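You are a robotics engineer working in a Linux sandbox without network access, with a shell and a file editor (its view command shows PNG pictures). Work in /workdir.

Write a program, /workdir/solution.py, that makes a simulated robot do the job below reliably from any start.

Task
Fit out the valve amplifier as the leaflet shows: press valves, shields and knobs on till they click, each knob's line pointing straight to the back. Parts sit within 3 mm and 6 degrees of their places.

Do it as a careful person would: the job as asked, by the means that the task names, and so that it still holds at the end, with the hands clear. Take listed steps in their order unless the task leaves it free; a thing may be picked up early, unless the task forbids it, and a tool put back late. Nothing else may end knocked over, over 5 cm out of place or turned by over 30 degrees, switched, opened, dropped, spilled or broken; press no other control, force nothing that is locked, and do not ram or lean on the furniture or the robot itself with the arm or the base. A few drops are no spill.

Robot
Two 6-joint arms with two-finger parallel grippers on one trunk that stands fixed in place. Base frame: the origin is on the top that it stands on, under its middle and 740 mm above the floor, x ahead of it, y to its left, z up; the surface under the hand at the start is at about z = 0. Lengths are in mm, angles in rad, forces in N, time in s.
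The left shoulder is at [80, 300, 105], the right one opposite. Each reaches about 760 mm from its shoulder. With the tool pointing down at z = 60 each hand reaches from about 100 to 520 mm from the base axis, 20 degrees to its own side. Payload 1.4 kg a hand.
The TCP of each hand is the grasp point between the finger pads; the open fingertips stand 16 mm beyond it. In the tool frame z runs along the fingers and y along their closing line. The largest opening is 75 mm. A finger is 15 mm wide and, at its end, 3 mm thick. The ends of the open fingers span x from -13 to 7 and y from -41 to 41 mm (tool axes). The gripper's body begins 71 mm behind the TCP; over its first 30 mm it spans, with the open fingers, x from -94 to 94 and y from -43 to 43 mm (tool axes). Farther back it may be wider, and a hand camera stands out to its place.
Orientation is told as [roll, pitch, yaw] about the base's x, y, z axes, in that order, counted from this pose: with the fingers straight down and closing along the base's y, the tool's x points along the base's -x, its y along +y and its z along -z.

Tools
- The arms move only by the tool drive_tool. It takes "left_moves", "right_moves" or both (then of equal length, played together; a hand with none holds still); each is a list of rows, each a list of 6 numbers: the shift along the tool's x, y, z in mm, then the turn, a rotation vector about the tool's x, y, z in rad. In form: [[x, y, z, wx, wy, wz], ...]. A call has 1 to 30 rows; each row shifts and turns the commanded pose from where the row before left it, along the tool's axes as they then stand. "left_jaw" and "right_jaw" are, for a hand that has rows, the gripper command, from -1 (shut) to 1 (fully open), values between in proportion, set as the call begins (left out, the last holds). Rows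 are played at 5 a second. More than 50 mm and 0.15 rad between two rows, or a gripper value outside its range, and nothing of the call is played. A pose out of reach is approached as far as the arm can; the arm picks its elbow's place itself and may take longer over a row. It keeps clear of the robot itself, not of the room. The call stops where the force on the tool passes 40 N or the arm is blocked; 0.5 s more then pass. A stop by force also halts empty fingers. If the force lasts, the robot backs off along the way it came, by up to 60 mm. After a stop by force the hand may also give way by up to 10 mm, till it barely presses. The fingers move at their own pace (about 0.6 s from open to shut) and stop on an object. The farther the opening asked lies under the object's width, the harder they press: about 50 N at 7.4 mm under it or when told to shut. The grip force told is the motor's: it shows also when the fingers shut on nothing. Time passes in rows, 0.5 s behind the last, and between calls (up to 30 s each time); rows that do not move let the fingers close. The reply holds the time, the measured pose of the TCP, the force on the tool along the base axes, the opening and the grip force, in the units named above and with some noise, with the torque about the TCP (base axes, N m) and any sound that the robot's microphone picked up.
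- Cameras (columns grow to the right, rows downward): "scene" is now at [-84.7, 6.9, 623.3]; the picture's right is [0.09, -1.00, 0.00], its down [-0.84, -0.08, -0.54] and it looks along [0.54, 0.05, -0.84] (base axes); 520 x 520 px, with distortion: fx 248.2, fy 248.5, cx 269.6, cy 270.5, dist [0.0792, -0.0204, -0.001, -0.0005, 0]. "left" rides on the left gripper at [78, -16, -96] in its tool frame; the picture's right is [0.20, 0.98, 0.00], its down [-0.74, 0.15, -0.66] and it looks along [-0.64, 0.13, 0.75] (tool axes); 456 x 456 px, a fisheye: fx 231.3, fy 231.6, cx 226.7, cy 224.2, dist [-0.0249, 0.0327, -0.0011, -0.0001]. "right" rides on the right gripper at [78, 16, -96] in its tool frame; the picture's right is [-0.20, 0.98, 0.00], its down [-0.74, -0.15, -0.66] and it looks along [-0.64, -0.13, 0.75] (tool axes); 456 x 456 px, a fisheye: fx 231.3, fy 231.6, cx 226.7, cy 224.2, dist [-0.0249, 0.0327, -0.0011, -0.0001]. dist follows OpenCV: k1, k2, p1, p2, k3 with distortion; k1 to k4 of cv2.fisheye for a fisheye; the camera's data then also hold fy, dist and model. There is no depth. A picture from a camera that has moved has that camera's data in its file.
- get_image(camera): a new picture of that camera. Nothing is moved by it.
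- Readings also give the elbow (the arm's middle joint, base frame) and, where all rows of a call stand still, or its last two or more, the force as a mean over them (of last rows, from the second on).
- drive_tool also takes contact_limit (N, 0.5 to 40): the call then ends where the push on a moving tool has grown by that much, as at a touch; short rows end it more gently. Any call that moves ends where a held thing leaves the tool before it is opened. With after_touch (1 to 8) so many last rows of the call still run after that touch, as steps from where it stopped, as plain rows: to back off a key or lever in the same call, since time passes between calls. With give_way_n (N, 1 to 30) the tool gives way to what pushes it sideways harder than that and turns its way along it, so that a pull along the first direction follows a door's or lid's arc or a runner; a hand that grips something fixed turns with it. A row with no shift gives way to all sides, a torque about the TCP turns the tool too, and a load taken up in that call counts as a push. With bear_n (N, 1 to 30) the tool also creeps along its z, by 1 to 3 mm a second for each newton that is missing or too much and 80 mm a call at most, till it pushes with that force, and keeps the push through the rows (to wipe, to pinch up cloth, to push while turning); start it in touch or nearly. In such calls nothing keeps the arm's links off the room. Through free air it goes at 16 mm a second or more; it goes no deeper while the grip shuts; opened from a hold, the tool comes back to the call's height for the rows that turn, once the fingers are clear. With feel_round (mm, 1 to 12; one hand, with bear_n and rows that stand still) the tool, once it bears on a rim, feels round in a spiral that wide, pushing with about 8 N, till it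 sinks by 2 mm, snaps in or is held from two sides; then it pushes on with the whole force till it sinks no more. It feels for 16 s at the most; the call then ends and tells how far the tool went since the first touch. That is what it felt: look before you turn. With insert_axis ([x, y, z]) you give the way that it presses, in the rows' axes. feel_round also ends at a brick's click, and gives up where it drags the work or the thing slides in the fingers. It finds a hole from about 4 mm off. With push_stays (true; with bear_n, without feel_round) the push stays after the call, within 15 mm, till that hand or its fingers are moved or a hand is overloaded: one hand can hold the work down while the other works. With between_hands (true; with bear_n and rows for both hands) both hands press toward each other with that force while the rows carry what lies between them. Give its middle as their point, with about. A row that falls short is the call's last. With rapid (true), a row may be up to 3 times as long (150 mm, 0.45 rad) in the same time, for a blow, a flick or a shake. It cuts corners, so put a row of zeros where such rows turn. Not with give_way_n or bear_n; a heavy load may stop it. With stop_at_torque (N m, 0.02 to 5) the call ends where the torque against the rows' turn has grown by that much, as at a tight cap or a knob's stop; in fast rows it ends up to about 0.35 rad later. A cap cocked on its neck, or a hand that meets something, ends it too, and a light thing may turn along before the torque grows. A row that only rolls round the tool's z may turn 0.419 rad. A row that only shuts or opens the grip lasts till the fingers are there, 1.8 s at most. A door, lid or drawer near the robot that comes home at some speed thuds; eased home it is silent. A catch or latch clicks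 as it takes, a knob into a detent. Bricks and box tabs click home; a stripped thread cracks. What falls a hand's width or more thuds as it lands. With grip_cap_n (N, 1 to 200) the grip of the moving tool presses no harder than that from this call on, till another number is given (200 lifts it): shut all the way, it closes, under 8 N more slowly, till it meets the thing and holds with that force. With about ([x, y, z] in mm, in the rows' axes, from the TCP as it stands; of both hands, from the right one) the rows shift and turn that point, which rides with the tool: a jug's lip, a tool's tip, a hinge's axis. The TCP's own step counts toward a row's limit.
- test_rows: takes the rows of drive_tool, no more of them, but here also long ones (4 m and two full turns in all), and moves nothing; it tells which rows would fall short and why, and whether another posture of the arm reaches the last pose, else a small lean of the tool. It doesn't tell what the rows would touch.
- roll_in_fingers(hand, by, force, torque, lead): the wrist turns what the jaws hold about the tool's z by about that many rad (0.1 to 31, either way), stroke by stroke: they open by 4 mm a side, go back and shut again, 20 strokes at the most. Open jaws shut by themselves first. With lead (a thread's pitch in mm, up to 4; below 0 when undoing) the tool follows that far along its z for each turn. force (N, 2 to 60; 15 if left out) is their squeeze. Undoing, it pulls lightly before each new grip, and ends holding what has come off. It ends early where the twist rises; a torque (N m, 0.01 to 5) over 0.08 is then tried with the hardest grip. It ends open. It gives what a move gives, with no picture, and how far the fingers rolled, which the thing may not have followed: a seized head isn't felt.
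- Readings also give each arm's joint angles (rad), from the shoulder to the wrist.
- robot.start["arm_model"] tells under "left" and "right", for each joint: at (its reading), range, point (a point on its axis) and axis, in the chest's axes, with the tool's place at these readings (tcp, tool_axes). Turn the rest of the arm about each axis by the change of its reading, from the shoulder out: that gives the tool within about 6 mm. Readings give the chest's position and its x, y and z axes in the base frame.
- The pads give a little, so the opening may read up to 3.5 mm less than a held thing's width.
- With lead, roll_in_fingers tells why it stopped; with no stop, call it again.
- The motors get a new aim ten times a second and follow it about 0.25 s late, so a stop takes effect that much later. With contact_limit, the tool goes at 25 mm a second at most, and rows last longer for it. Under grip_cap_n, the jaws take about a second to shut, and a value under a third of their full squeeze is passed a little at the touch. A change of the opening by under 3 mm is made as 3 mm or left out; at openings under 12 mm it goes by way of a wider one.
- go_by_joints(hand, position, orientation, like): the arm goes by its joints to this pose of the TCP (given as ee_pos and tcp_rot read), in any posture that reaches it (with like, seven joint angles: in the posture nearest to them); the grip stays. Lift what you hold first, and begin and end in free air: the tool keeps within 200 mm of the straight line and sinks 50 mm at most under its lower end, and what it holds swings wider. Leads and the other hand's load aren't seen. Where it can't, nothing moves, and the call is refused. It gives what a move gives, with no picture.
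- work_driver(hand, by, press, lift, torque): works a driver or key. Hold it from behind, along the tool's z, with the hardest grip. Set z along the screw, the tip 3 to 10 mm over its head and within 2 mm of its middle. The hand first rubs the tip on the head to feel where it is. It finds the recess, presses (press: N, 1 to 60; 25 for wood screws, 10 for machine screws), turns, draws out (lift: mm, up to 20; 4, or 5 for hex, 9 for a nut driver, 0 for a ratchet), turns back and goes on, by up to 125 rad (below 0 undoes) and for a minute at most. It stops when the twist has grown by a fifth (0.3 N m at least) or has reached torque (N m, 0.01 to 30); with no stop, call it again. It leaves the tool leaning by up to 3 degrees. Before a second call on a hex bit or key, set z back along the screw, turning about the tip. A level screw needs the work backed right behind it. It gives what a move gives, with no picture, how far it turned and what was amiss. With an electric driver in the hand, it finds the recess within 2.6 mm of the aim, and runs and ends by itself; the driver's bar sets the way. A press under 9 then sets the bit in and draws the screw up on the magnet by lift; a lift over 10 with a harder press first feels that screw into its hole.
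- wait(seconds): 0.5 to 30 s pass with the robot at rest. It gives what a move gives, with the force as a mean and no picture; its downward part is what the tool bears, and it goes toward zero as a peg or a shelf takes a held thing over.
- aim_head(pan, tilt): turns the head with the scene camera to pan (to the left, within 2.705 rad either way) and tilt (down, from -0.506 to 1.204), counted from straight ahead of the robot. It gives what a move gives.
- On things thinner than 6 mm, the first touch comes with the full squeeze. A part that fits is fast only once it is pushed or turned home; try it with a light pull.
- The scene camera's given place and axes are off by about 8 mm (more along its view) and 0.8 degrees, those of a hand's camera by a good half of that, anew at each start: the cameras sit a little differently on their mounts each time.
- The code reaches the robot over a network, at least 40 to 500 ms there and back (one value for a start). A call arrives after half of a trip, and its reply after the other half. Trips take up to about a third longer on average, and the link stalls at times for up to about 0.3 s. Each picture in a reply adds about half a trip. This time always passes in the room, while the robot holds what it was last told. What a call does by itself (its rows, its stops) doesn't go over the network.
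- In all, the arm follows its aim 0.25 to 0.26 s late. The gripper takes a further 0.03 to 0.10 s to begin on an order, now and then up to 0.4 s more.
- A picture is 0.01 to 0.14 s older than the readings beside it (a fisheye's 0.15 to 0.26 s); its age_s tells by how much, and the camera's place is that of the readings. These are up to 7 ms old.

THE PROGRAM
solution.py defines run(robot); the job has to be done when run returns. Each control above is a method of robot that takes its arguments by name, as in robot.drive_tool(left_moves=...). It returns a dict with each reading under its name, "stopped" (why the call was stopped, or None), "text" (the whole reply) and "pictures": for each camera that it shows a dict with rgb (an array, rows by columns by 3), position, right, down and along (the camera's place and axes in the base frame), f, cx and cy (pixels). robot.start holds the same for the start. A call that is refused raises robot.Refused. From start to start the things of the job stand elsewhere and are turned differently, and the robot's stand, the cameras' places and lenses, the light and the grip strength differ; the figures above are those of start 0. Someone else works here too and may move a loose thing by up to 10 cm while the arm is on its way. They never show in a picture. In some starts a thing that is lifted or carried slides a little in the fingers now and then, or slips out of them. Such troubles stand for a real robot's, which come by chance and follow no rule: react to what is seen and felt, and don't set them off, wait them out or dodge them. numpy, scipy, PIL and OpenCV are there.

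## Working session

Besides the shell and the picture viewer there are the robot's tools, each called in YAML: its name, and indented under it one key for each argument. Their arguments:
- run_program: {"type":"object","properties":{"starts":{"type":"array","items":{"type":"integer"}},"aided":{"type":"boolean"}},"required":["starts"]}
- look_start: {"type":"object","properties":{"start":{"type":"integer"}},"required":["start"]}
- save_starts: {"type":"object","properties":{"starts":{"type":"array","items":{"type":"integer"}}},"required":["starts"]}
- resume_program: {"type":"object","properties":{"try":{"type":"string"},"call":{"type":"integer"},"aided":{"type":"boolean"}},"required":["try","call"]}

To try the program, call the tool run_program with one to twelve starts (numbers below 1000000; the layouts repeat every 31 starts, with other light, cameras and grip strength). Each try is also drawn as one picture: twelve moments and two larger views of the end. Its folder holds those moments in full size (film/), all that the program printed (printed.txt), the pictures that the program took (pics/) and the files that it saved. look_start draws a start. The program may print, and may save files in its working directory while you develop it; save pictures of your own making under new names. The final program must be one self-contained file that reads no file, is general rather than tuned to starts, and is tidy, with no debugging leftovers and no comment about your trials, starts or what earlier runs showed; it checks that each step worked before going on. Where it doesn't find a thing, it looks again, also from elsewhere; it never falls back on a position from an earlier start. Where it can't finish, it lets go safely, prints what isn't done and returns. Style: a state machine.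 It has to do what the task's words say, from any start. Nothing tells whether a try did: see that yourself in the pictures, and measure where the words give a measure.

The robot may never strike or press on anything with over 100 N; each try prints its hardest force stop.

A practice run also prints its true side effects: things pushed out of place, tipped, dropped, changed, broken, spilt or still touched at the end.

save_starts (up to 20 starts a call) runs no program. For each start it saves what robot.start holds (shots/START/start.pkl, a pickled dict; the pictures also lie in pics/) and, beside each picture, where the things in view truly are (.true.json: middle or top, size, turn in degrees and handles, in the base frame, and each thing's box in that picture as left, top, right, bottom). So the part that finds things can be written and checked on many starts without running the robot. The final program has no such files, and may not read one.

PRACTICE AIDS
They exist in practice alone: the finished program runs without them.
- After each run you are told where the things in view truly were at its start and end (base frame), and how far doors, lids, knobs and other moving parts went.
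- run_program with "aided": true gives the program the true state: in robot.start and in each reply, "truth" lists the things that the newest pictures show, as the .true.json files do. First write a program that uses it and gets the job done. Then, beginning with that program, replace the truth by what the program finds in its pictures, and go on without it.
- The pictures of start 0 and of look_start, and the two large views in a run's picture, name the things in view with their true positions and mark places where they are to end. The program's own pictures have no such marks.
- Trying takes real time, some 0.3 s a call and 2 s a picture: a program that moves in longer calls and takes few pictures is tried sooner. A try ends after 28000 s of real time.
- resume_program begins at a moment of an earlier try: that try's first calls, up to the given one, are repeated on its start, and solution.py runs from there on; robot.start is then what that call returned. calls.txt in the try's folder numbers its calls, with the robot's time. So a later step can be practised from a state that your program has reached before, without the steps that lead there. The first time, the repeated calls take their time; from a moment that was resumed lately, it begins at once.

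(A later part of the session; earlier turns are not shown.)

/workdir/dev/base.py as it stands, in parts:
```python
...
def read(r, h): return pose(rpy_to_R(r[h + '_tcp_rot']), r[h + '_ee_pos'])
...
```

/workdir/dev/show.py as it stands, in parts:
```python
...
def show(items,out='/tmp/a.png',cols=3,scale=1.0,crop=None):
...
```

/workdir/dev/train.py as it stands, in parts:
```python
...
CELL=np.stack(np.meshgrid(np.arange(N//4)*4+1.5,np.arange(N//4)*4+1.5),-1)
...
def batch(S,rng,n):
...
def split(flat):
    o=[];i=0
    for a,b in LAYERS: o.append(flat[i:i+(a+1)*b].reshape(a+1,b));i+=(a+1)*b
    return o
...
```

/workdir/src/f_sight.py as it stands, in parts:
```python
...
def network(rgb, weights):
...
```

```bash
cd /workdir; cat src/g_plan.py src/h_job.py
```

```text
# ---------------------------------------------------------------- planning

BACK_OFF = 48.0
PLAY = 13.0
HARDEST_PUSH = 34.0


def backed(T, distance=BACK_OFF):
    return T @ pose(p=-distance * EZ)


def pose_scores(space, tool, lift, push_at=None):
    """For tool poses (..., 4, 4): about the least room in mm while the hand comes, goes, lifts and pushes."""
    arm, flat = space.arm, tool.reshape(-1, 4, 4)
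    scores, left = np.full(len(flat), -np.inf), np.flatnonzero(flat[:, 2, 2] < 0)
    left = left[joint_margin(solve_joints(inv(arm.cal.base) @ flat[left])) > 0]
    scores[left] = 9
    for stage, T in enumerate((flat, backed(flat), backed(flat, 20), moved(flat, lift * EZ), moved(flat, lift / 2 * EZ))):
        q = arm.readings_for(T[left])
        room = 100 * (joint_margin(q) - 0.04)
        if stage == 0 and push_at is not None:
            lead = arm.push_lead(q, push_at, HARDEST_PUSH)
            room = np.minimum(room, 100 * joint_margin(q + lead)) - 8 * np.abs(lead[:, 4:]).sum(1)
        scores[left] = np.minimum(scores[left], room)
        q, left = q[room > -2], left[room > -2]
        if len(left):
            hand, room = space.gaps(q)
            scores[left] = np.minimum(scores[left], np.minimum((hand + 3 * (space.hand[:, 3] < 3.2)).min(1), room))
            left = left[scores[left] > -2]
    scores[np.setdiff1d(np.arange(len(flat)), left)] = -np.inf
    return scores.reshape(tool.shape[:-2])


class Plan:
    """An arm takes a part with a grasp (the tool in the part's frame) to a goal, its seat or a resting place."""

    def __init__(self, score, arm, part, grasp, goal, goal_grasp, seat=None):
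        self.score, self.arm, self.part, self.grasp, self.goal, self.seat = score, arm, part, grasp, goal, seat
        self.goal_tool = goal.T @ goal_grasp


class Planner:
    """Plans for one part among the given obstacles; surroundings(arm) lists them."""

    def __init__(self, arms, surroundings, part, seat, rng):
        self.arms, self.part, self.seat, self.kind, self.rng = arms, part, seat, part.kind, rng
        self.grasps = SPINS @ self.kind.grasps[:, None]
        self.spaces = {arm: Space(arm, surroundings(arm), self.kind.width + PLAY) for arm in arms}
        self.at_part = {arm: self.scores_at(arm, part) for arm in arms}
        self.at_seat = {arm: self.scores_at(arm, seat, self.kind.tilts < 68 * DEG) for arm in arms}

    def scores_at(self, arm, place, wanted=slice(None)):
        """Scores by grasp and by spin about the part's axis."""
        scores, seated = np.full(self.grasps.shape[:2], -np.inf), place is self.seat
        scores[wanted] = pose_scores(self.spaces[arm], place.T @ self.grasps[wanted], self.kind.lift if seated else 24,
                                     place.T[:3, 3] if seated else None)
        return scores

    def join(self, arm, part, start, goal, end):
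        """The best plan with one grasp at both places; only a knob on its way to its seat keeps its spin."""
        seated = goal is self.seat
        keyed = seated and self.kind is KNOB
        room = np.minimum(start, end if keyed else end.max(1, keepdims=True))
        costs = self.kind.costs if seated else self.kind.costs - 2.5 * np.square(self.kind.tilts)
        costs = costs + norm(part.centre - arm.cal.base[:3, 3]) / 100 - 3
        total = np.where(room > 0, room.clip(max=7) + 0.1 * room + 0.02 * start - costs[:, None], -np.inf)
        grasp, spin = np.unravel_index(total.argmax(), total.shape)
        return Plan(total[grasp, spin], arm, part, self.grasps[grasp, spin], goal,
                    self.grasps[grasp, spin if keyed else end[grasp].argmax()], goal if seated else None)

    def direct(self):
        plans = [self.join(arm, self.part, self.at_part[arm], self.seat, self.at_seat[arm]) for arm in self.arms]
        return max(plans, key=lambda plan: plan.score)

    def resting_places(self, arm, count):
        """Free places on the table, with the part upright if it can stand, else lying."""
        kind, rng, base = self.kind, self.rng, arm.cal.base[:3, 3]
        for _ in range(40 * count):
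            spot = base * [1, 1, 0] + turn(2, rng.uniform(-1.6, 1.6)) @ [rng.uniform(170, 430), 0, 0]
            tilt = rng.choice([0, 35] if kind is KNOB and self.part.tilt > 50 * DEG else [0]) * DEG
            if kind not in (SHIELD, KNOB) or self.part.tilt > 135 * DEG or kind is SHIELD and rng.random() < 0.3:
                tilt = 90 * DEG
            place = Part(kind, pose(turn(2, rng.uniform(-np.pi, np.pi)) @ turn(1, tilt), spot + kind.radius * np.sin(tilt) * EZ))
            if np.abs(place.ends[:, 1]).max() < 390 and place.ends[:, 0].max() < 195 and \
                    gaps(place.ends * [1, 1, 0] + 45 * EZ, 0, self.spaces[arm].obstacles, 60).min() > 35 and \
                    all(o.distance(place.ends).min() > kind.radius + 16 for o in self.spaces[arm].obstacles):
                yield place
                count -= 1
                if not count:
                    return

    def by_way_of_rest(self, count=60, enough=3.5):
        """The first leg of the best way over a resting place, scored by its worse leg."""
        best = None
        for arm in self.arms:
            usable = (self.at_part[arm] > 0).any(1)
            for place in self.resting_places(arm, count) if usable.any() else ():
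                first = self.join(arm, self.part, self.at_part[arm], place, self.scores_at(arm, place, usable))
                if first.score > (-np.inf if best is None else best.score):
                    onward = [self.join(other, place, self.scores_at(other, place, (self.at_seat[other] > 0).any(1)),
                                        self.seat, self.at_seat[other]).score for other in self.arms]
                    first.score = min(first.score, max(*onward, -20 - place.tilt - norm(place.centre) / 100))
                    if best is None or first.score > best.score:
                        best = first
                    if best.score > enough:
                        return best
        return best


def viewpoints(arm, obstacles, targets, rng, distance=(140, 220), steepness=0.5, margin=20, count=5000):
    """Joint angles and camera places from which an arm sees the targets, ahead of its fingers and unhidden."""
    middle, up = np.mean(targets, 0), rng.uniform(steepness, 1, count)
    towards = turn(2, rng.uniform(-np.pi, np.pi, count)) @ np.stack([np.sqrt(1 - up ** 2), 0 * up, up], 1)[..., None]
    eyes = middle + towards[..., 0] * rng.uniform(*distance, (count, 1))
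    axes = frame_along(-towards[..., 0], rng.normal(size=(count, 3)))
    axes = axes @ turn(1, rng.uniform(-0.25, 0.25, count)) @ turn(0, -rng.uniform(0.3, 0.6, count))
    tool = pose(axes, eyes) @ inv(arm.cal.mount)
    kept = np.flatnonzero(joint_margin(solve_joints(inv(arm.cal.base) @ tool)) > 0.1)[:400]
    if not len(kept):
        return np.zeros((0, 6)), np.zeros((0, 3))
    q, eyes = arm.readings_for(tool[kept]), eyes[kept]
    sight = eyes[:, None, None] - np.asarray(targets)[:, None]
    sight = np.asarray(targets)[:, None] + sight * np.linspace(0.14, 0.95, 14)[:, None]
    clear = (Space(arm, obstacles).clearance(q) > margin) & (gaps(sight, 0, obstacles).min((1, 2)) > 1)
    return q[clear], eyes[clear]


# ---------------------------------------------------------------- the job

SEARCH = [np.zeros(3)] * 2 + [turn(2, k * 2.4) @ EX * (1.1 + 0.1 * k) for k in range(12)]
GRIP = 50


class Job:
    """The state machine: each state is a method that does one step, checks it, and gives the next state."""

    def __init__(self, robot):
        self.robot, self.rng = robot, np.random.default_rng(0)
        self.arms, self.fixed, self.boards = [], [], []
        self.loose, self.fitted = [], []
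        self.plan = self.held = self.watcher = None

    def other(self, arm):
        return self.arms[arm is self.arms[0]]

    def things(self, but=None):
        return self.fixed + self.boards + [part.solid() for part in self.loose + self.fitted if part is not but]

    def obstacles(self, arm, but=None):
        return self.things(but) + self.other(arm).solids()

    def go(self, arm, q, **options):
        load = self.held.balls() if self.held and arm is self.plan.arm else None
        space = Space(arm, self.obstacles(arm), options.get('opening'), load)
        for _ in range(4):
            way = space.route(arm.q, q, self.rng)
            if way is not None and arm.can_follow(way):
                return arm.follow(way, **options)
        raise Setback(f'there is no clear way for the {arm.name} arm')

    def park(self, *arms):
        for arm in arms:
            if travel(arm.q - arm.rest) > 25:
                self.go(arm, arm.rest, still=0)

    def views_of(self, arm, targets, count, but=None, **options):
        """Pictures of the targets from directions that differ as much as they can."""
        q, eyes = viewpoints(arm, self.obstacles(arm, but), targets, self.rng, **options)
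        towards, views = unit(eyes - np.mean(targets, 0)), []
        variety = np.full(len(q), 0.9)
        for _ in range(min(count, len(q))):
            best = (variety + 0.3 * towards[:, 2] - travel(q - arm.q) / 2500).argmax()
            variety = np.minimum(variety, norm(towards - towards[best]))
            self.go(arm, q[best])
            views.append(arm.look())
        return views

    def calibrate(self):
        for arm in self.arms:
            q, _ = viewpoints(arm, self.obstacles(arm), [[-25, 0, DECK + 20]], self.rng, (180, 250), 0.55, 25)
            visited, good = [arm.q], 0
            while good < 12 and len(visited) < 24:
                best = (norm(q[:, None] - visited).min(1) * (len(visited) > 1) - 0.15 * norm(q - arm.q)).argmax()
                visited.append(q[best])
                self.go(arm, q[best])
                good += arm.look().patches >= 8
            self.park(arm)
        return self.survey

    def post_watcher(self):
        """The free arm puts its camera where it sees the seat from the side."""
        plan, arm = self.plan, self.plan.arm
        hover = moved(plan.goal_tool, plan.part.kind.lift * EZ)
        opening, watcher = plan.part.kind.width + PLAY, self.other(arm)
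        taken = [plan.goal_tool, moved(hover, 15 * EZ), backed(plan.goal_tool), backed(plan.part.T @ plan.grasp)]
        busy = [solid for T in taken for solid in arm.solids(arm.readings_for(T), opening)]
        foot = plan.seat.ends[0] + (plan.part.kind.entry + 8) * EZ
        own = unit(apply(hover, arm.cal.mount[:3, 3]) - foot)
        q, eyes = viewpoints(watcher, self.obstacles(watcher) + busy, [foot], self.rng, (150, 300), 0.25, 24, 12000)
        self.watcher = None
        if len(q):
            towards = unit(eyes - foot)
            worth = norm(np.cross(towards, own)) * norm(towards[:, :2]) ** 0.7 / (norm(eyes - foot) + 60)
            self.go(watcher, q[worth.argmax()])
            self.watcher = watcher

    def pick(self):
        plan, arm, part = self.plan, self.plan.arm, self.plan.part
        self.park(self.other(arm))
        if plan.seat:
            self.park(arm)
            self.post_watcher()
        self.go(arm, arm.readings_for(backed(part.T @ plan.grasp)), opening=part.kind.width + PLAY)
        self.check_place(part)
        arm.follow(arm.line(part.T @ plan.grasp), pace=12)
        arm.aim(np.zeros(3), (part.T @ plan.grasp)[:3, 3], within=1.2, tries=3)
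        self.check_place(part)
        arm.grip(0, GRIP)
        if not part.kind.width - 6 < arm.opening < 2 * part.kind.radius + 2:
            raise Setback(f'the fingers closed to {arm.opening:.0f} mm on the {part.kind.name}')
        self.held = Part(part.kind, inv(arm.T) @ part.T)
        self.loose.remove(part)
        self.measure_held()
        arm.follow(arm.line(moved(arm.T, 26 * EZ)), pace=8)
        return self.carry

    def goal_tool(self):
        """The pose of the tool, near the planned one, that brings the part as it is now held to the goal."""
        goal, R = self.plan.goal, self.plan.goal_tool[:3, :3]
        if self.plan.seat and self.held.kind is KNOB:
            return goal.T @ inv(self.held.T)
        R = swing(R @ self.held.T[:3, 2], goal.T[:3, 2]) @ R
        return pose(R, goal.T[:3, 3] - R @ self.held.T[:3, 3])

    def carry(self):
        plan, arm = self.plan, self.plan.arm
        self.go(arm, arm.readings_for(moved(self.goal_tool(), (plan.part.kind.lift + 12 if plan.seat else 24) * EZ)))
        self.misses = 0
        return self.align if plan.seat else self.put_down

    def align(self):
        arm, kind = self.plan.arm, self.held.kind
        shift = kind.entry * EZ + SEARCH[self.misses]
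        mouth = self.plan.seat.ends[0] + shift
        for attempt in range(8):
            self.measure_held(self.watcher)
            foot, goal = self.held.ends[0], self.goal_tool()
            hover = arm.raised(moved(goal, shift), foot, 7)
            offset, twist = apply(arm.T, foot) - mouth, norm(rotvec(hover[:3, :3] @ arm.T[:3, :3].T))
            if offset[2] > kind.lift - kind.entry - 5 and (twist > 4 * DEG or norm(offset[:2]) > 5):
                arm.follow(arm.line(moved(goal, kind.lift * EZ)), pace=6)
            if twist > (1.2 + 0.2 * attempt) * DEG or not 3 < offset[2] < 12:
                arm.follow(arm.line(hover), pace=6)
            elif norm(arm.wrist_step(foot, mouth)[1]) < 0.45 + 0.05 * attempt:
                break
            arm.aim(foot, mouth)
        return self.press

    def press(self):
        arm, kind, foot, goal = self.plan.arm, self.held.kind, self.held.ends[0], self.goal_tool()
        rim, arm.clicked = self.plan.seat.ends[0, 2] + kind.entry, False
        arm.sink(foot, rim - (6 if kind is KNOB else 3))
        for force in (kind.trial / 2, kind.trial) if kind.trial else ():
            arm.push(goal, foot, force)
        if not arm.clicked and kind.trial is not None and self.foot_height() > rim - 2:
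            return self.retry
        if kind is KNOB:
            arm.follow(arm.line(moved(goal, 2 * EZ)), pace=5)
        for force in np.arange((kind.trial or 4) + 3.5, HARDEST_PUSH + 1, 3.5):
            if not arm.clicked:
                arm.push(goal, foot, force)
        if not arm.clicked:
            return self.retry
        arm.relax()
        self.fitted.append(self.plan.seat)
        self.let_go()
        return self.choose

    def retry(self):
        arm, kind = self.plan.arm, self.held.kind
        self.misses += 1
        arm.relax()
        if self.misses == len(SEARCH):
            raise Setback(f'the {kind.name} does not find its way in')
        arm.sink(self.held.ends[0], self.plan.seat.ends[0, 2] + kind.entry + 7)
        return self.align

    def put_down(self):
        arm = self.plan.arm
        self.measure_held()
        arm.follow(arm.line(self.goal_tool()), pace=6)
        self.loose.append(Part(self.held.kind, arm.T @ self.held.T))
        self.let_go()
        return self.choose

    def let_go(self):
        arm, self.held = self.plan.arm, None
        arm.grip(self.plan.part.kind.width + PLAY)
        arm.follow(arm.line(backed(arm.T)), pace=12)
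```

```bash
cd /workdir; cat dev/x4.py dev/truth.py dev/pack.py dev/lab0.py dev/labels0.py dev/lib.py build.py; cat data/net0.log
```

```text
import pickle, time, traceback
np.set_printoptions(precision=1, suppress=True, linewidth=200)
NOTES = []
def print(*a, end='\n'):
    with open('notes.txt', 'a') as f: f.write(' '.join(map(str, a)) + end)
class Data(Job):
    def start(s):
        r = s.robot; p = r.start['pictures']['scene']; world = locate_amplifier(View(p, given_pose(p)))
        s.amp = np.round((world[:3, 3] - [35, 0, 0]) / 50) * 50 + [35, 0, 0]; s.file = open('log.pkl', 'wb'); s.tag = 'cal'; s.known = []; s.seen = {}
        s.rng = np.random.default_rng(int(abs(p['position'][0]) * 1000))
        s.arms = [Arm(r, h, world) for h in SIDE]; get = r.get_image
        def spy(camera): s.last = get(camera=camera); return s.last
        r.get_image = spy
        for a in s.arms:
            def look(pushing=False, a=a, f=a.look):
                v = f(pushing); s.log(v, pushing); return v
            a.look = look
        s.fixed = AMPLIFIER + [LEAFLET, Rod(apply(inv(world), [-15, 0, 0]), apply(inv(world), [-85, 0, 620]), 45)]
        s.boards = [block([-85, 195, 0], [85, 395, 96]), block([-90, -400, 0], [90, -195, 72])]
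        s.park(*s.arms); return s.calibrate
    def log(s, v, pushing):
        for t in s.last['truth']:
            if 'board' in t['name']: s.seen[t['name']] = t
            elif t['name'] in NAMES and s.tag in ('cal', 'survey') and not any(o['name'] == t['name'] and norm(np.subtract(o['centre'], t['centre'])) < 12 for o in s.known): s.known.append(t)
        pickle.dump(dict(pic=s.last['pictures'][v.arm.name], T=v.T, tool=v.tool, cam=v.arm.name, tag=s.tag, truth=s.last['truth'], patches=v.patches, amp=s.amp, q=v.arm.q, slack=v.arm.slack, pushing=pushing, time=v.arm.reply['time_s'], opening=v.arm.opening,
            held=(s.held.kind.name, s.held.T, s.plan.arm.name, s.plan.arm.T) if s.held else None), s.file); s.file.flush()
    def survey(s):
        s.tag = 'survey'
        for a in s.arms:
            for x, y in ((-140, 90), (-140, 230), (-130, 380), (-10, 390), (-10, 260), (130, 260), (130, 390)):
                s.views_of(a, [[x, y * a.side, 110 if abs(x) < 50 else 30]], 1, distance=(130, 170) if abs(x) < 50 else (190, 260), steepness=.7)
            s.park(a)
        s.boards = [o for n, t in s.seen.items() for o in board_solids(pose(turn(2, (t['yaw'] + 90) * DEG), (t['centre'] - s.amp) * [1, 1, 0]), 'valve' in n)]
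        s.loose = [rough_part(t, s.amp) for t in s.known]; s.tag = 'inspect'
        for a in s.arms:
            for p in s.loose:
                if p.centre[1] * a.side > 0: s.views_of(a, [p.centre], 5 if p.tilt > .1 else 1, but=p, distance=(120, 200), steepness=.3)
            s.park(a)
        return s.choose
    def truth_of(s, kind, near):
        L = [t for t in s.last['truth'] if NAMES.get(t['name']) is kind]
        return min(L, key=lambda t: norm(t['centre'] - s.amp - near)) if L else dict(centre=near + s.amp, tilt=-1, yaw=0)
    def check_place(s, part):
        s.tag = 'pre'; s.plan.arm.look(); t = s.truth_of(part.kind, part.centre)
        if norm(t['centre'] - s.amp - part.centre) > 3:
            print('MOVED', part.centre, t); part.T = rough_part(t, s.amp).T; raise Setback('moved')
    def measure_held(s, watcher=None, pushing=False):
        a = s.plan.arm; s.tag = 'held'; v = a.look(pushing); now = Part(s.held.kind, v.tool @ s.held.T); t = s.truth_of(now.kind, now.centre); d = t['centre'] - s.amp - now.centre
        if watcher: s.tag = 'watch'; watcher.look()
        if norm(d) > 1.8 or abs(t['tilt'] - now.tilt / DEG) > 2.5:
            if norm(d) > 3.5 or abs(t['tilt'] - now.tilt / DEG) > 3.5: print(' {slid', d @ v.tool[:3, :3], d, t['tilt'], round(now.tilt / DEG), v.patches, a.opening, round(a.reply['time_s'] - s.t0), end='}')
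            if not pushing: s.held.T = moved(s.held.T, d @ v.tool[:3, :3])
        return now.ends[0] + d
    def foot_height(s):
        f = s.measure_held(s.watcher, True) - s.plan.seat.ends[0] - s.held.kind.entry * EZ; print(' foot', f, end=''); return f[2] + s.plan.seat.ends[0, 2] + s.held.kind.entry
    def choose(s):
        print(); s.tag = 'after'
        if s.plan:
            s.plan.arm.look(); t = s.truth_of(s.plan.part.kind, s.plan.seat.centre); print('  ->', t['centre'] - s.amp - s.plan.seat.centre, t['tilt'], t['yaw'])
            s.views_of(s.plan.arm, [s.plan.seat.centre], 1, but=s.plan.seat, steepness=.3)
        s.park(*s.arms)
        for step in STEPS:
            for seat in step:
                if len(s.fitted) + len(s.skip) >= 13 or seat in s.fitted or seat in s.skip or seat.kind is SHIELD and not any(f.kind is PREAMP and norm(f.centre - seat.centre) < 9 for f in s.fitted): continue
                for p in s.loose:
                    if p.kind is seat.kind and p.tilt < .05:
                        base = p.kind.costs; p.kind.costs = base * .3 + s.rng.uniform(0, 3, len(base)) + np.abs(p.kind.tilts - s.rng.uniform(0, 1.1)) * 5
                        s.plan = Planner(s.arms, lambda a: [o.solid() for o in s.loose + s.fitted if o is not p and norm(o.centre - seat.centre) > 9] + s.fixed + s.boards + s.other(a).solids(), p, seat, s.rng).direct(); p.kind.costs = base
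                        if s.plan.score > -5:
                            g = s.plan.grasp; s.t0 = s.arms[0].reply['time_s']
                            print(p.kind.name, s.plan.arm.name, 'phi', round(np.arctan2(-g[2, 0], -g[2, 2]) / DEG), 'foot', inv(g)[:3, 3], 'q', s.plan.arm.readings_for(s.plan.goal_tool)[3:], end=' '); return s.pick
                s.skip.append(seat)
def run(robot):
    s = Data(robot); s.skip = []; state = s.start; push = Arm.push
    def spy(a, T, p, f):
        s.f = f; push(a, T, p, f)
        if a.clicked: print(' SNAP', f, 'w', a.opening, end='')
    Arm.push = spy; fails = 0
    while state and fails < 5:
        try: state = state()
        except Setback as e:
            print('\nSETBACK', state.__name__, e, getattr(s, 'f', 0)); fails += 1
            try:
                if s.plan:
                    if s.held: s.skip.append(s.plan.seat); s.plan.arm.relax()
                    s.let_go()
            except Setback as e: print(e)
            state = s.choose if s.loose else None
        except Exception: print(traceback.format_exc()); break
NAMES = {'small preamp valve': PREAMP, 'power valve': POWER, 'rectifier valve': RECTIFIER, 'valve shield': SHIELD, 'control knob': KNOB}
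def rough_part(t, amp, sign=1):
    k = NAMES[t['name']]; c = np.array(t['centre']) - amp; tilt = t['tilt'] * DEG
    R = turn(2, (t['yaw'] + 90) * DEG) if t['tilt'] < 3 else turn(2, (t['yaw'] + 90 * sign) * DEG) @ turn(1, tilt)
    return Part(k, pose(R, c - k.length / 2 * R[:, 2]))
def view_of(e): return View(dict(e['pic'], rgb=cv2.imdecode(np.frombuffer(e['jpg'], np.uint8), 1)), e['T'])
def axis_of(az, tilt): return np.stack([np.cos(az) * np.sin(tilt), np.sin(az) * np.sin(tilt), np.cos(tilt) + 0 * az], -1)
# packs run logs: pictures as jpeg
import pickle,sys,os,cv2,numpy as np
for d in sys.argv[1:]:
    out='data/'+os.path.basename(d.rstrip('/'))+'.pkl';L=[]
    if not os.path.exists(d+'/log.pkl'): continue
    with open(d+'/log.pkl','rb') as f:
        while True:
            try: e=pickle.load(f)
            except Exception: break
            if 'jpg' not in e:
                e['jpg']=cv2.imencode('.jpg',np.asarray(e['pic']['rgb']),[cv2.IMWRITE_JPEG_QUALITY,97,cv2.IMWRITE_JPEG_SAMPLING_FACTOR,cv2.IMWRITE_JPEG_SAMPLING_FACTOR_444])[1].tobytes()
                e['pic']={k:v for k,v in e['pic'].items() if k!='rgb'}
            L.append(e)
    pickle.dump(L,open(out,'wb'));os.remove(d+'/log.pkl');print(out,len(L),end='; ')
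exec(open('dev/lib.py').read()); exec(open('dev/truth.py').read())
sys.path.insert(0,'dev')
from show import show
import os
items=[];table={}
for f in sorted(glob.glob('data/01[89]*.pkl')):
    L=[e for e in pickle.load(open(f,'rb')) if e['tag'] in('survey','inspect')];groups=[]
    for e in L:
        v=view_of(e)
        for t in e['truth']:
            if t['name'] in NAMES and t['tilt']>60:
                c=np.array(t['centre'])-e['amp']
                g=next((g for g in groups if g['name']==t['name'] and norm(g['c']-c)<10),None)
                if g is None: g=dict(name=t['name'],c=c,obs=[],t=t);groups.append(g)
                if norm(c-v.eye)<290 and v.inside(v.project(c),25): g['obs'].append((v,c,t))
    for g in groups:
        k=NAMES[g['name']];az=np.arange(0,360,2)*DEG;A=axis_of(az,g['t']['tilt']*DEG);S=np.zeros(len(az))
        if len(g['obs'])<2: continue
        for v,c,t in g['obs']:
            im=np.log(cv2.GaussianBlur(v.rgb.astype('f'),(0,0),.8)+10);n=unit(np.cross(A,c-v.eye))
            P=c+A[:,None,None]*np.linspace(-.36,.36,16)[:,None,None]*k.length+n[:,None,None]*np.arange(-k.radius-2,k.radius+2.1,1)[:,None]
            I=sample(im,v.project(P));d=np.diff(I,axis=2);S+=np.sqrt(np.square(d.mean(1)).sum(-1)).sum(1)-.5*np.sqrt(d.var(1).sum(-1)).sum(1)
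        i=S.argmax();a=A[i];row=[];sc=[]
        for s in(-1,1):
            v,c,t=max(g['obs'],key=lambda o:unit(o[0].eye-o[1])@a*s-norm(o[0].eye-o[1])/600)
            F=frame_along(unit(c-v.eye),a);u,w=np.meshgrid(np.arange(-45,45,1.),np.arange(-22,22,1.));row.append(sample(v.rgb,v.project(c+u[...,None]*F[:,0]+w[...,None]*F[:,1])))
        im=(255*(np.vstack(row)/255)**.75).astype(np.uint8);n=len(items);items.append((f"{n} t{g['t']['tilt']} {int(wrap(2*(az[i]-g['t']['yaw']*DEG-np.pi/2))/2/DEG)}",im));table[n]=(os.path.basename(f),g['name'],g['c'],az[i],g['t']['tilt'])
pickle.dump(table,open('data/lying0.tab','wb'));show(items,'/tmp/a.png',cols=10,scale=1.6)
exec(open('dev/lib.py').read()); exec(open('dev/truth.py').read())
import os
table=pickle.load(open('data/lying0.tab','rb'));flip={6,7,11,13,15,16,21,22,23,25,26,27,28,30,33,34,36,37};skip={1,8,9}
out=[];cnt={}
for f in sorted(glob.glob('data/01[89]*.pkl')):
    for e in pickle.load(open(f,'rb')):
        labs=[];held=None
        if e['held']:
            k=next(k for k in KINDS if k.name==e['held'][0]);held=Part(k,(e['tool'] if e['cam']==e['held'][2] else e['held'][3])@e['held'][1])
        for t in e['truth']:
            if t['name'] not in NAMES: continue
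            k=NAMES[t['name']];c=np.array(t['centre'])-e['amp'];a=None;why='unknown'
            if held and held.kind is k and norm(held.centre-c)<12:
                if abs(held.tilt/DEG-t['tilt'])<1.6 or t['tilt']<=1:
                    a=axis_of(np.arctan2(held.T[1,2],held.T[0,2]),(held.tilt+t['tilt']*DEG)/2 if t['tilt']>1 else t['tilt']*DEG*.5);why='held'
                    c=held.centre.clip(c-.5,c+.5)*.5+c*.5
            elif t['tilt']<=1: a=EZ;why='stand'
            else:
                for n,(g,name,c0,az,tilt) in table.items():
                    if g==os.path.basename(f) and name==t['name'] and norm(c0-c)<5 and abs(tilt-t['tilt'])<3 and n not in skip: a=axis_of(az+np.pi*(n in flip),t['tilt']*DEG);why='lying'
            cnt[why]=cnt.get(why,0)+1;labs.append(dict(k=KINDS.index(k),c=c,a=a,why=why))
        labs=[l for l in labs if not(l['k']==2 and any(m['k']==3 and norm(m['c']-l['c'])<14 for m in labs))]
        out.append(dict(jpg=e['jpg'],pic=e['pic'],T=e['T'],labs=labs,noise=.3 if e['patches']>=10 else .7 if e['patches']>=5 else 1.6,tag=e['tag'],run=os.path.basename(f)))
print(cnt,len(out));pickle.dump(out,open('data/train0.set','wb'))
import glob,pickle,sys,json,time
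for f in sorted(glob.glob('/workdir/src/[a-x]_*.py')): exec(compile(open(f).read(),f,'exec'))
np.set_printoptions(precision=2,suppress=True,linewidth=200)
import glob,sys
parts=[open(f).read() for f in sorted(glob.glob('/workdir/src/[a-x]_*.py'))]
for f in sys.argv[1:]: parts.append(open(f).read())
open('/workdir/solution.py','w').write(''.join(parts))
compile(''.join(parts),'solution.py','exec')
100 8s ce 7.051 err 30.17 near 6.55
1000 81s ce 3.871 err 25.93 near 8.38
```

```bash
cd /workdir; sleep 120; cat data/net0.log; cat dev/show.py
```

```text
100 8s ce 7.051 err 30.17 near 6.55
1000 81s ce 3.871 err 25.93 near 8.38
2000 155s ce 3.472 err 22.22 near 8.94
3000 228s ce 3.180 err 20.98 near 8.82
import pickle,sys,numpy as np
from PIL import Image,ImageDraw
def show(items,out='/tmp/a.png',cols=3,scale=1.0,crop=None):
    ims=[]
    for lab,rgb in items:
        im=Image.fromarray(np.asarray(rgb).astype(np.uint8))
        if crop: im=im.crop(crop)
        im=im.resize((int(im.width*scale),int(im.height*scale)),Image.LANCZOS);ImageDraw.Draw(im).text((3,3),str(lab),fill=(255,255,0));ims.append(im)
    w=max(i.width for i in ims);h=max(i.height for i in ims);M=Image.new('RGB',(w*cols,h*((len(ims)+cols-1)//cols)))
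    for i,im in enumerate(ims):M.paste(im,(i%cols*w,i//cols*h))
    M.save(out)
```

```bash
cd /workdir; cat > dev/vis.py <<'E'
import sys
argv=sys.argv; sys.argv=['x']
__name__='x'
exec(open('dev/train.py').read())
sys.path.insert(0,'dev'); from show import show
S=pickle.load(open(argv[1],'rb'));PS=np.ones(len(S))/len(S);rng=np.random.default_rng(int(argv[3]));W=split(np.load(argv[2]));items=[]
COL=[(0,0,0),(255,0,0),(0,255,0),(0,128,255),(255,255,0),(255,0,255)]
for im,cls,w,off,noise in batch(S,rng,12):
    y=network(im,W)
    for c,o in((cls,off),(y[...,:6].argmax(-1),y[...,6:10].reshape(32,32,2,2)*16)):
        I=cv2.resize(im.astype(np.uint8),None,fx=2,fy=2)
        for i,j in zip(*np.nonzero(c)):
            cv2.circle(I,tuple((CELL[i,j]*2).astype(int).tolist()),1,COL[c[i,j]],-1)
        for i,j in zip(*np.nonzero(c)):
            for e in(0,1): cv2.circle(I,tuple(((CELL[i,j]+o[i,j,e])*2).astype(int).tolist()),1,[(255,255,255),(0,255,255)][e],-1)
        items.append(('',I))
show(items,'/tmp/a.png',cols=6,scale=.9)
E
python3 dev/vis.py data/train0.set data/net0.npy 0; cat data/net0.log
```

```text
100 8s ce 7.051 err 30.17 near 6.55
1000 81s ce 3.871 err 25.93 near 8.38
2000 155s ce 3.472 err 22.22 near 8.94
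3000 228s ce 3.180 err 20.98 near 8.82
```

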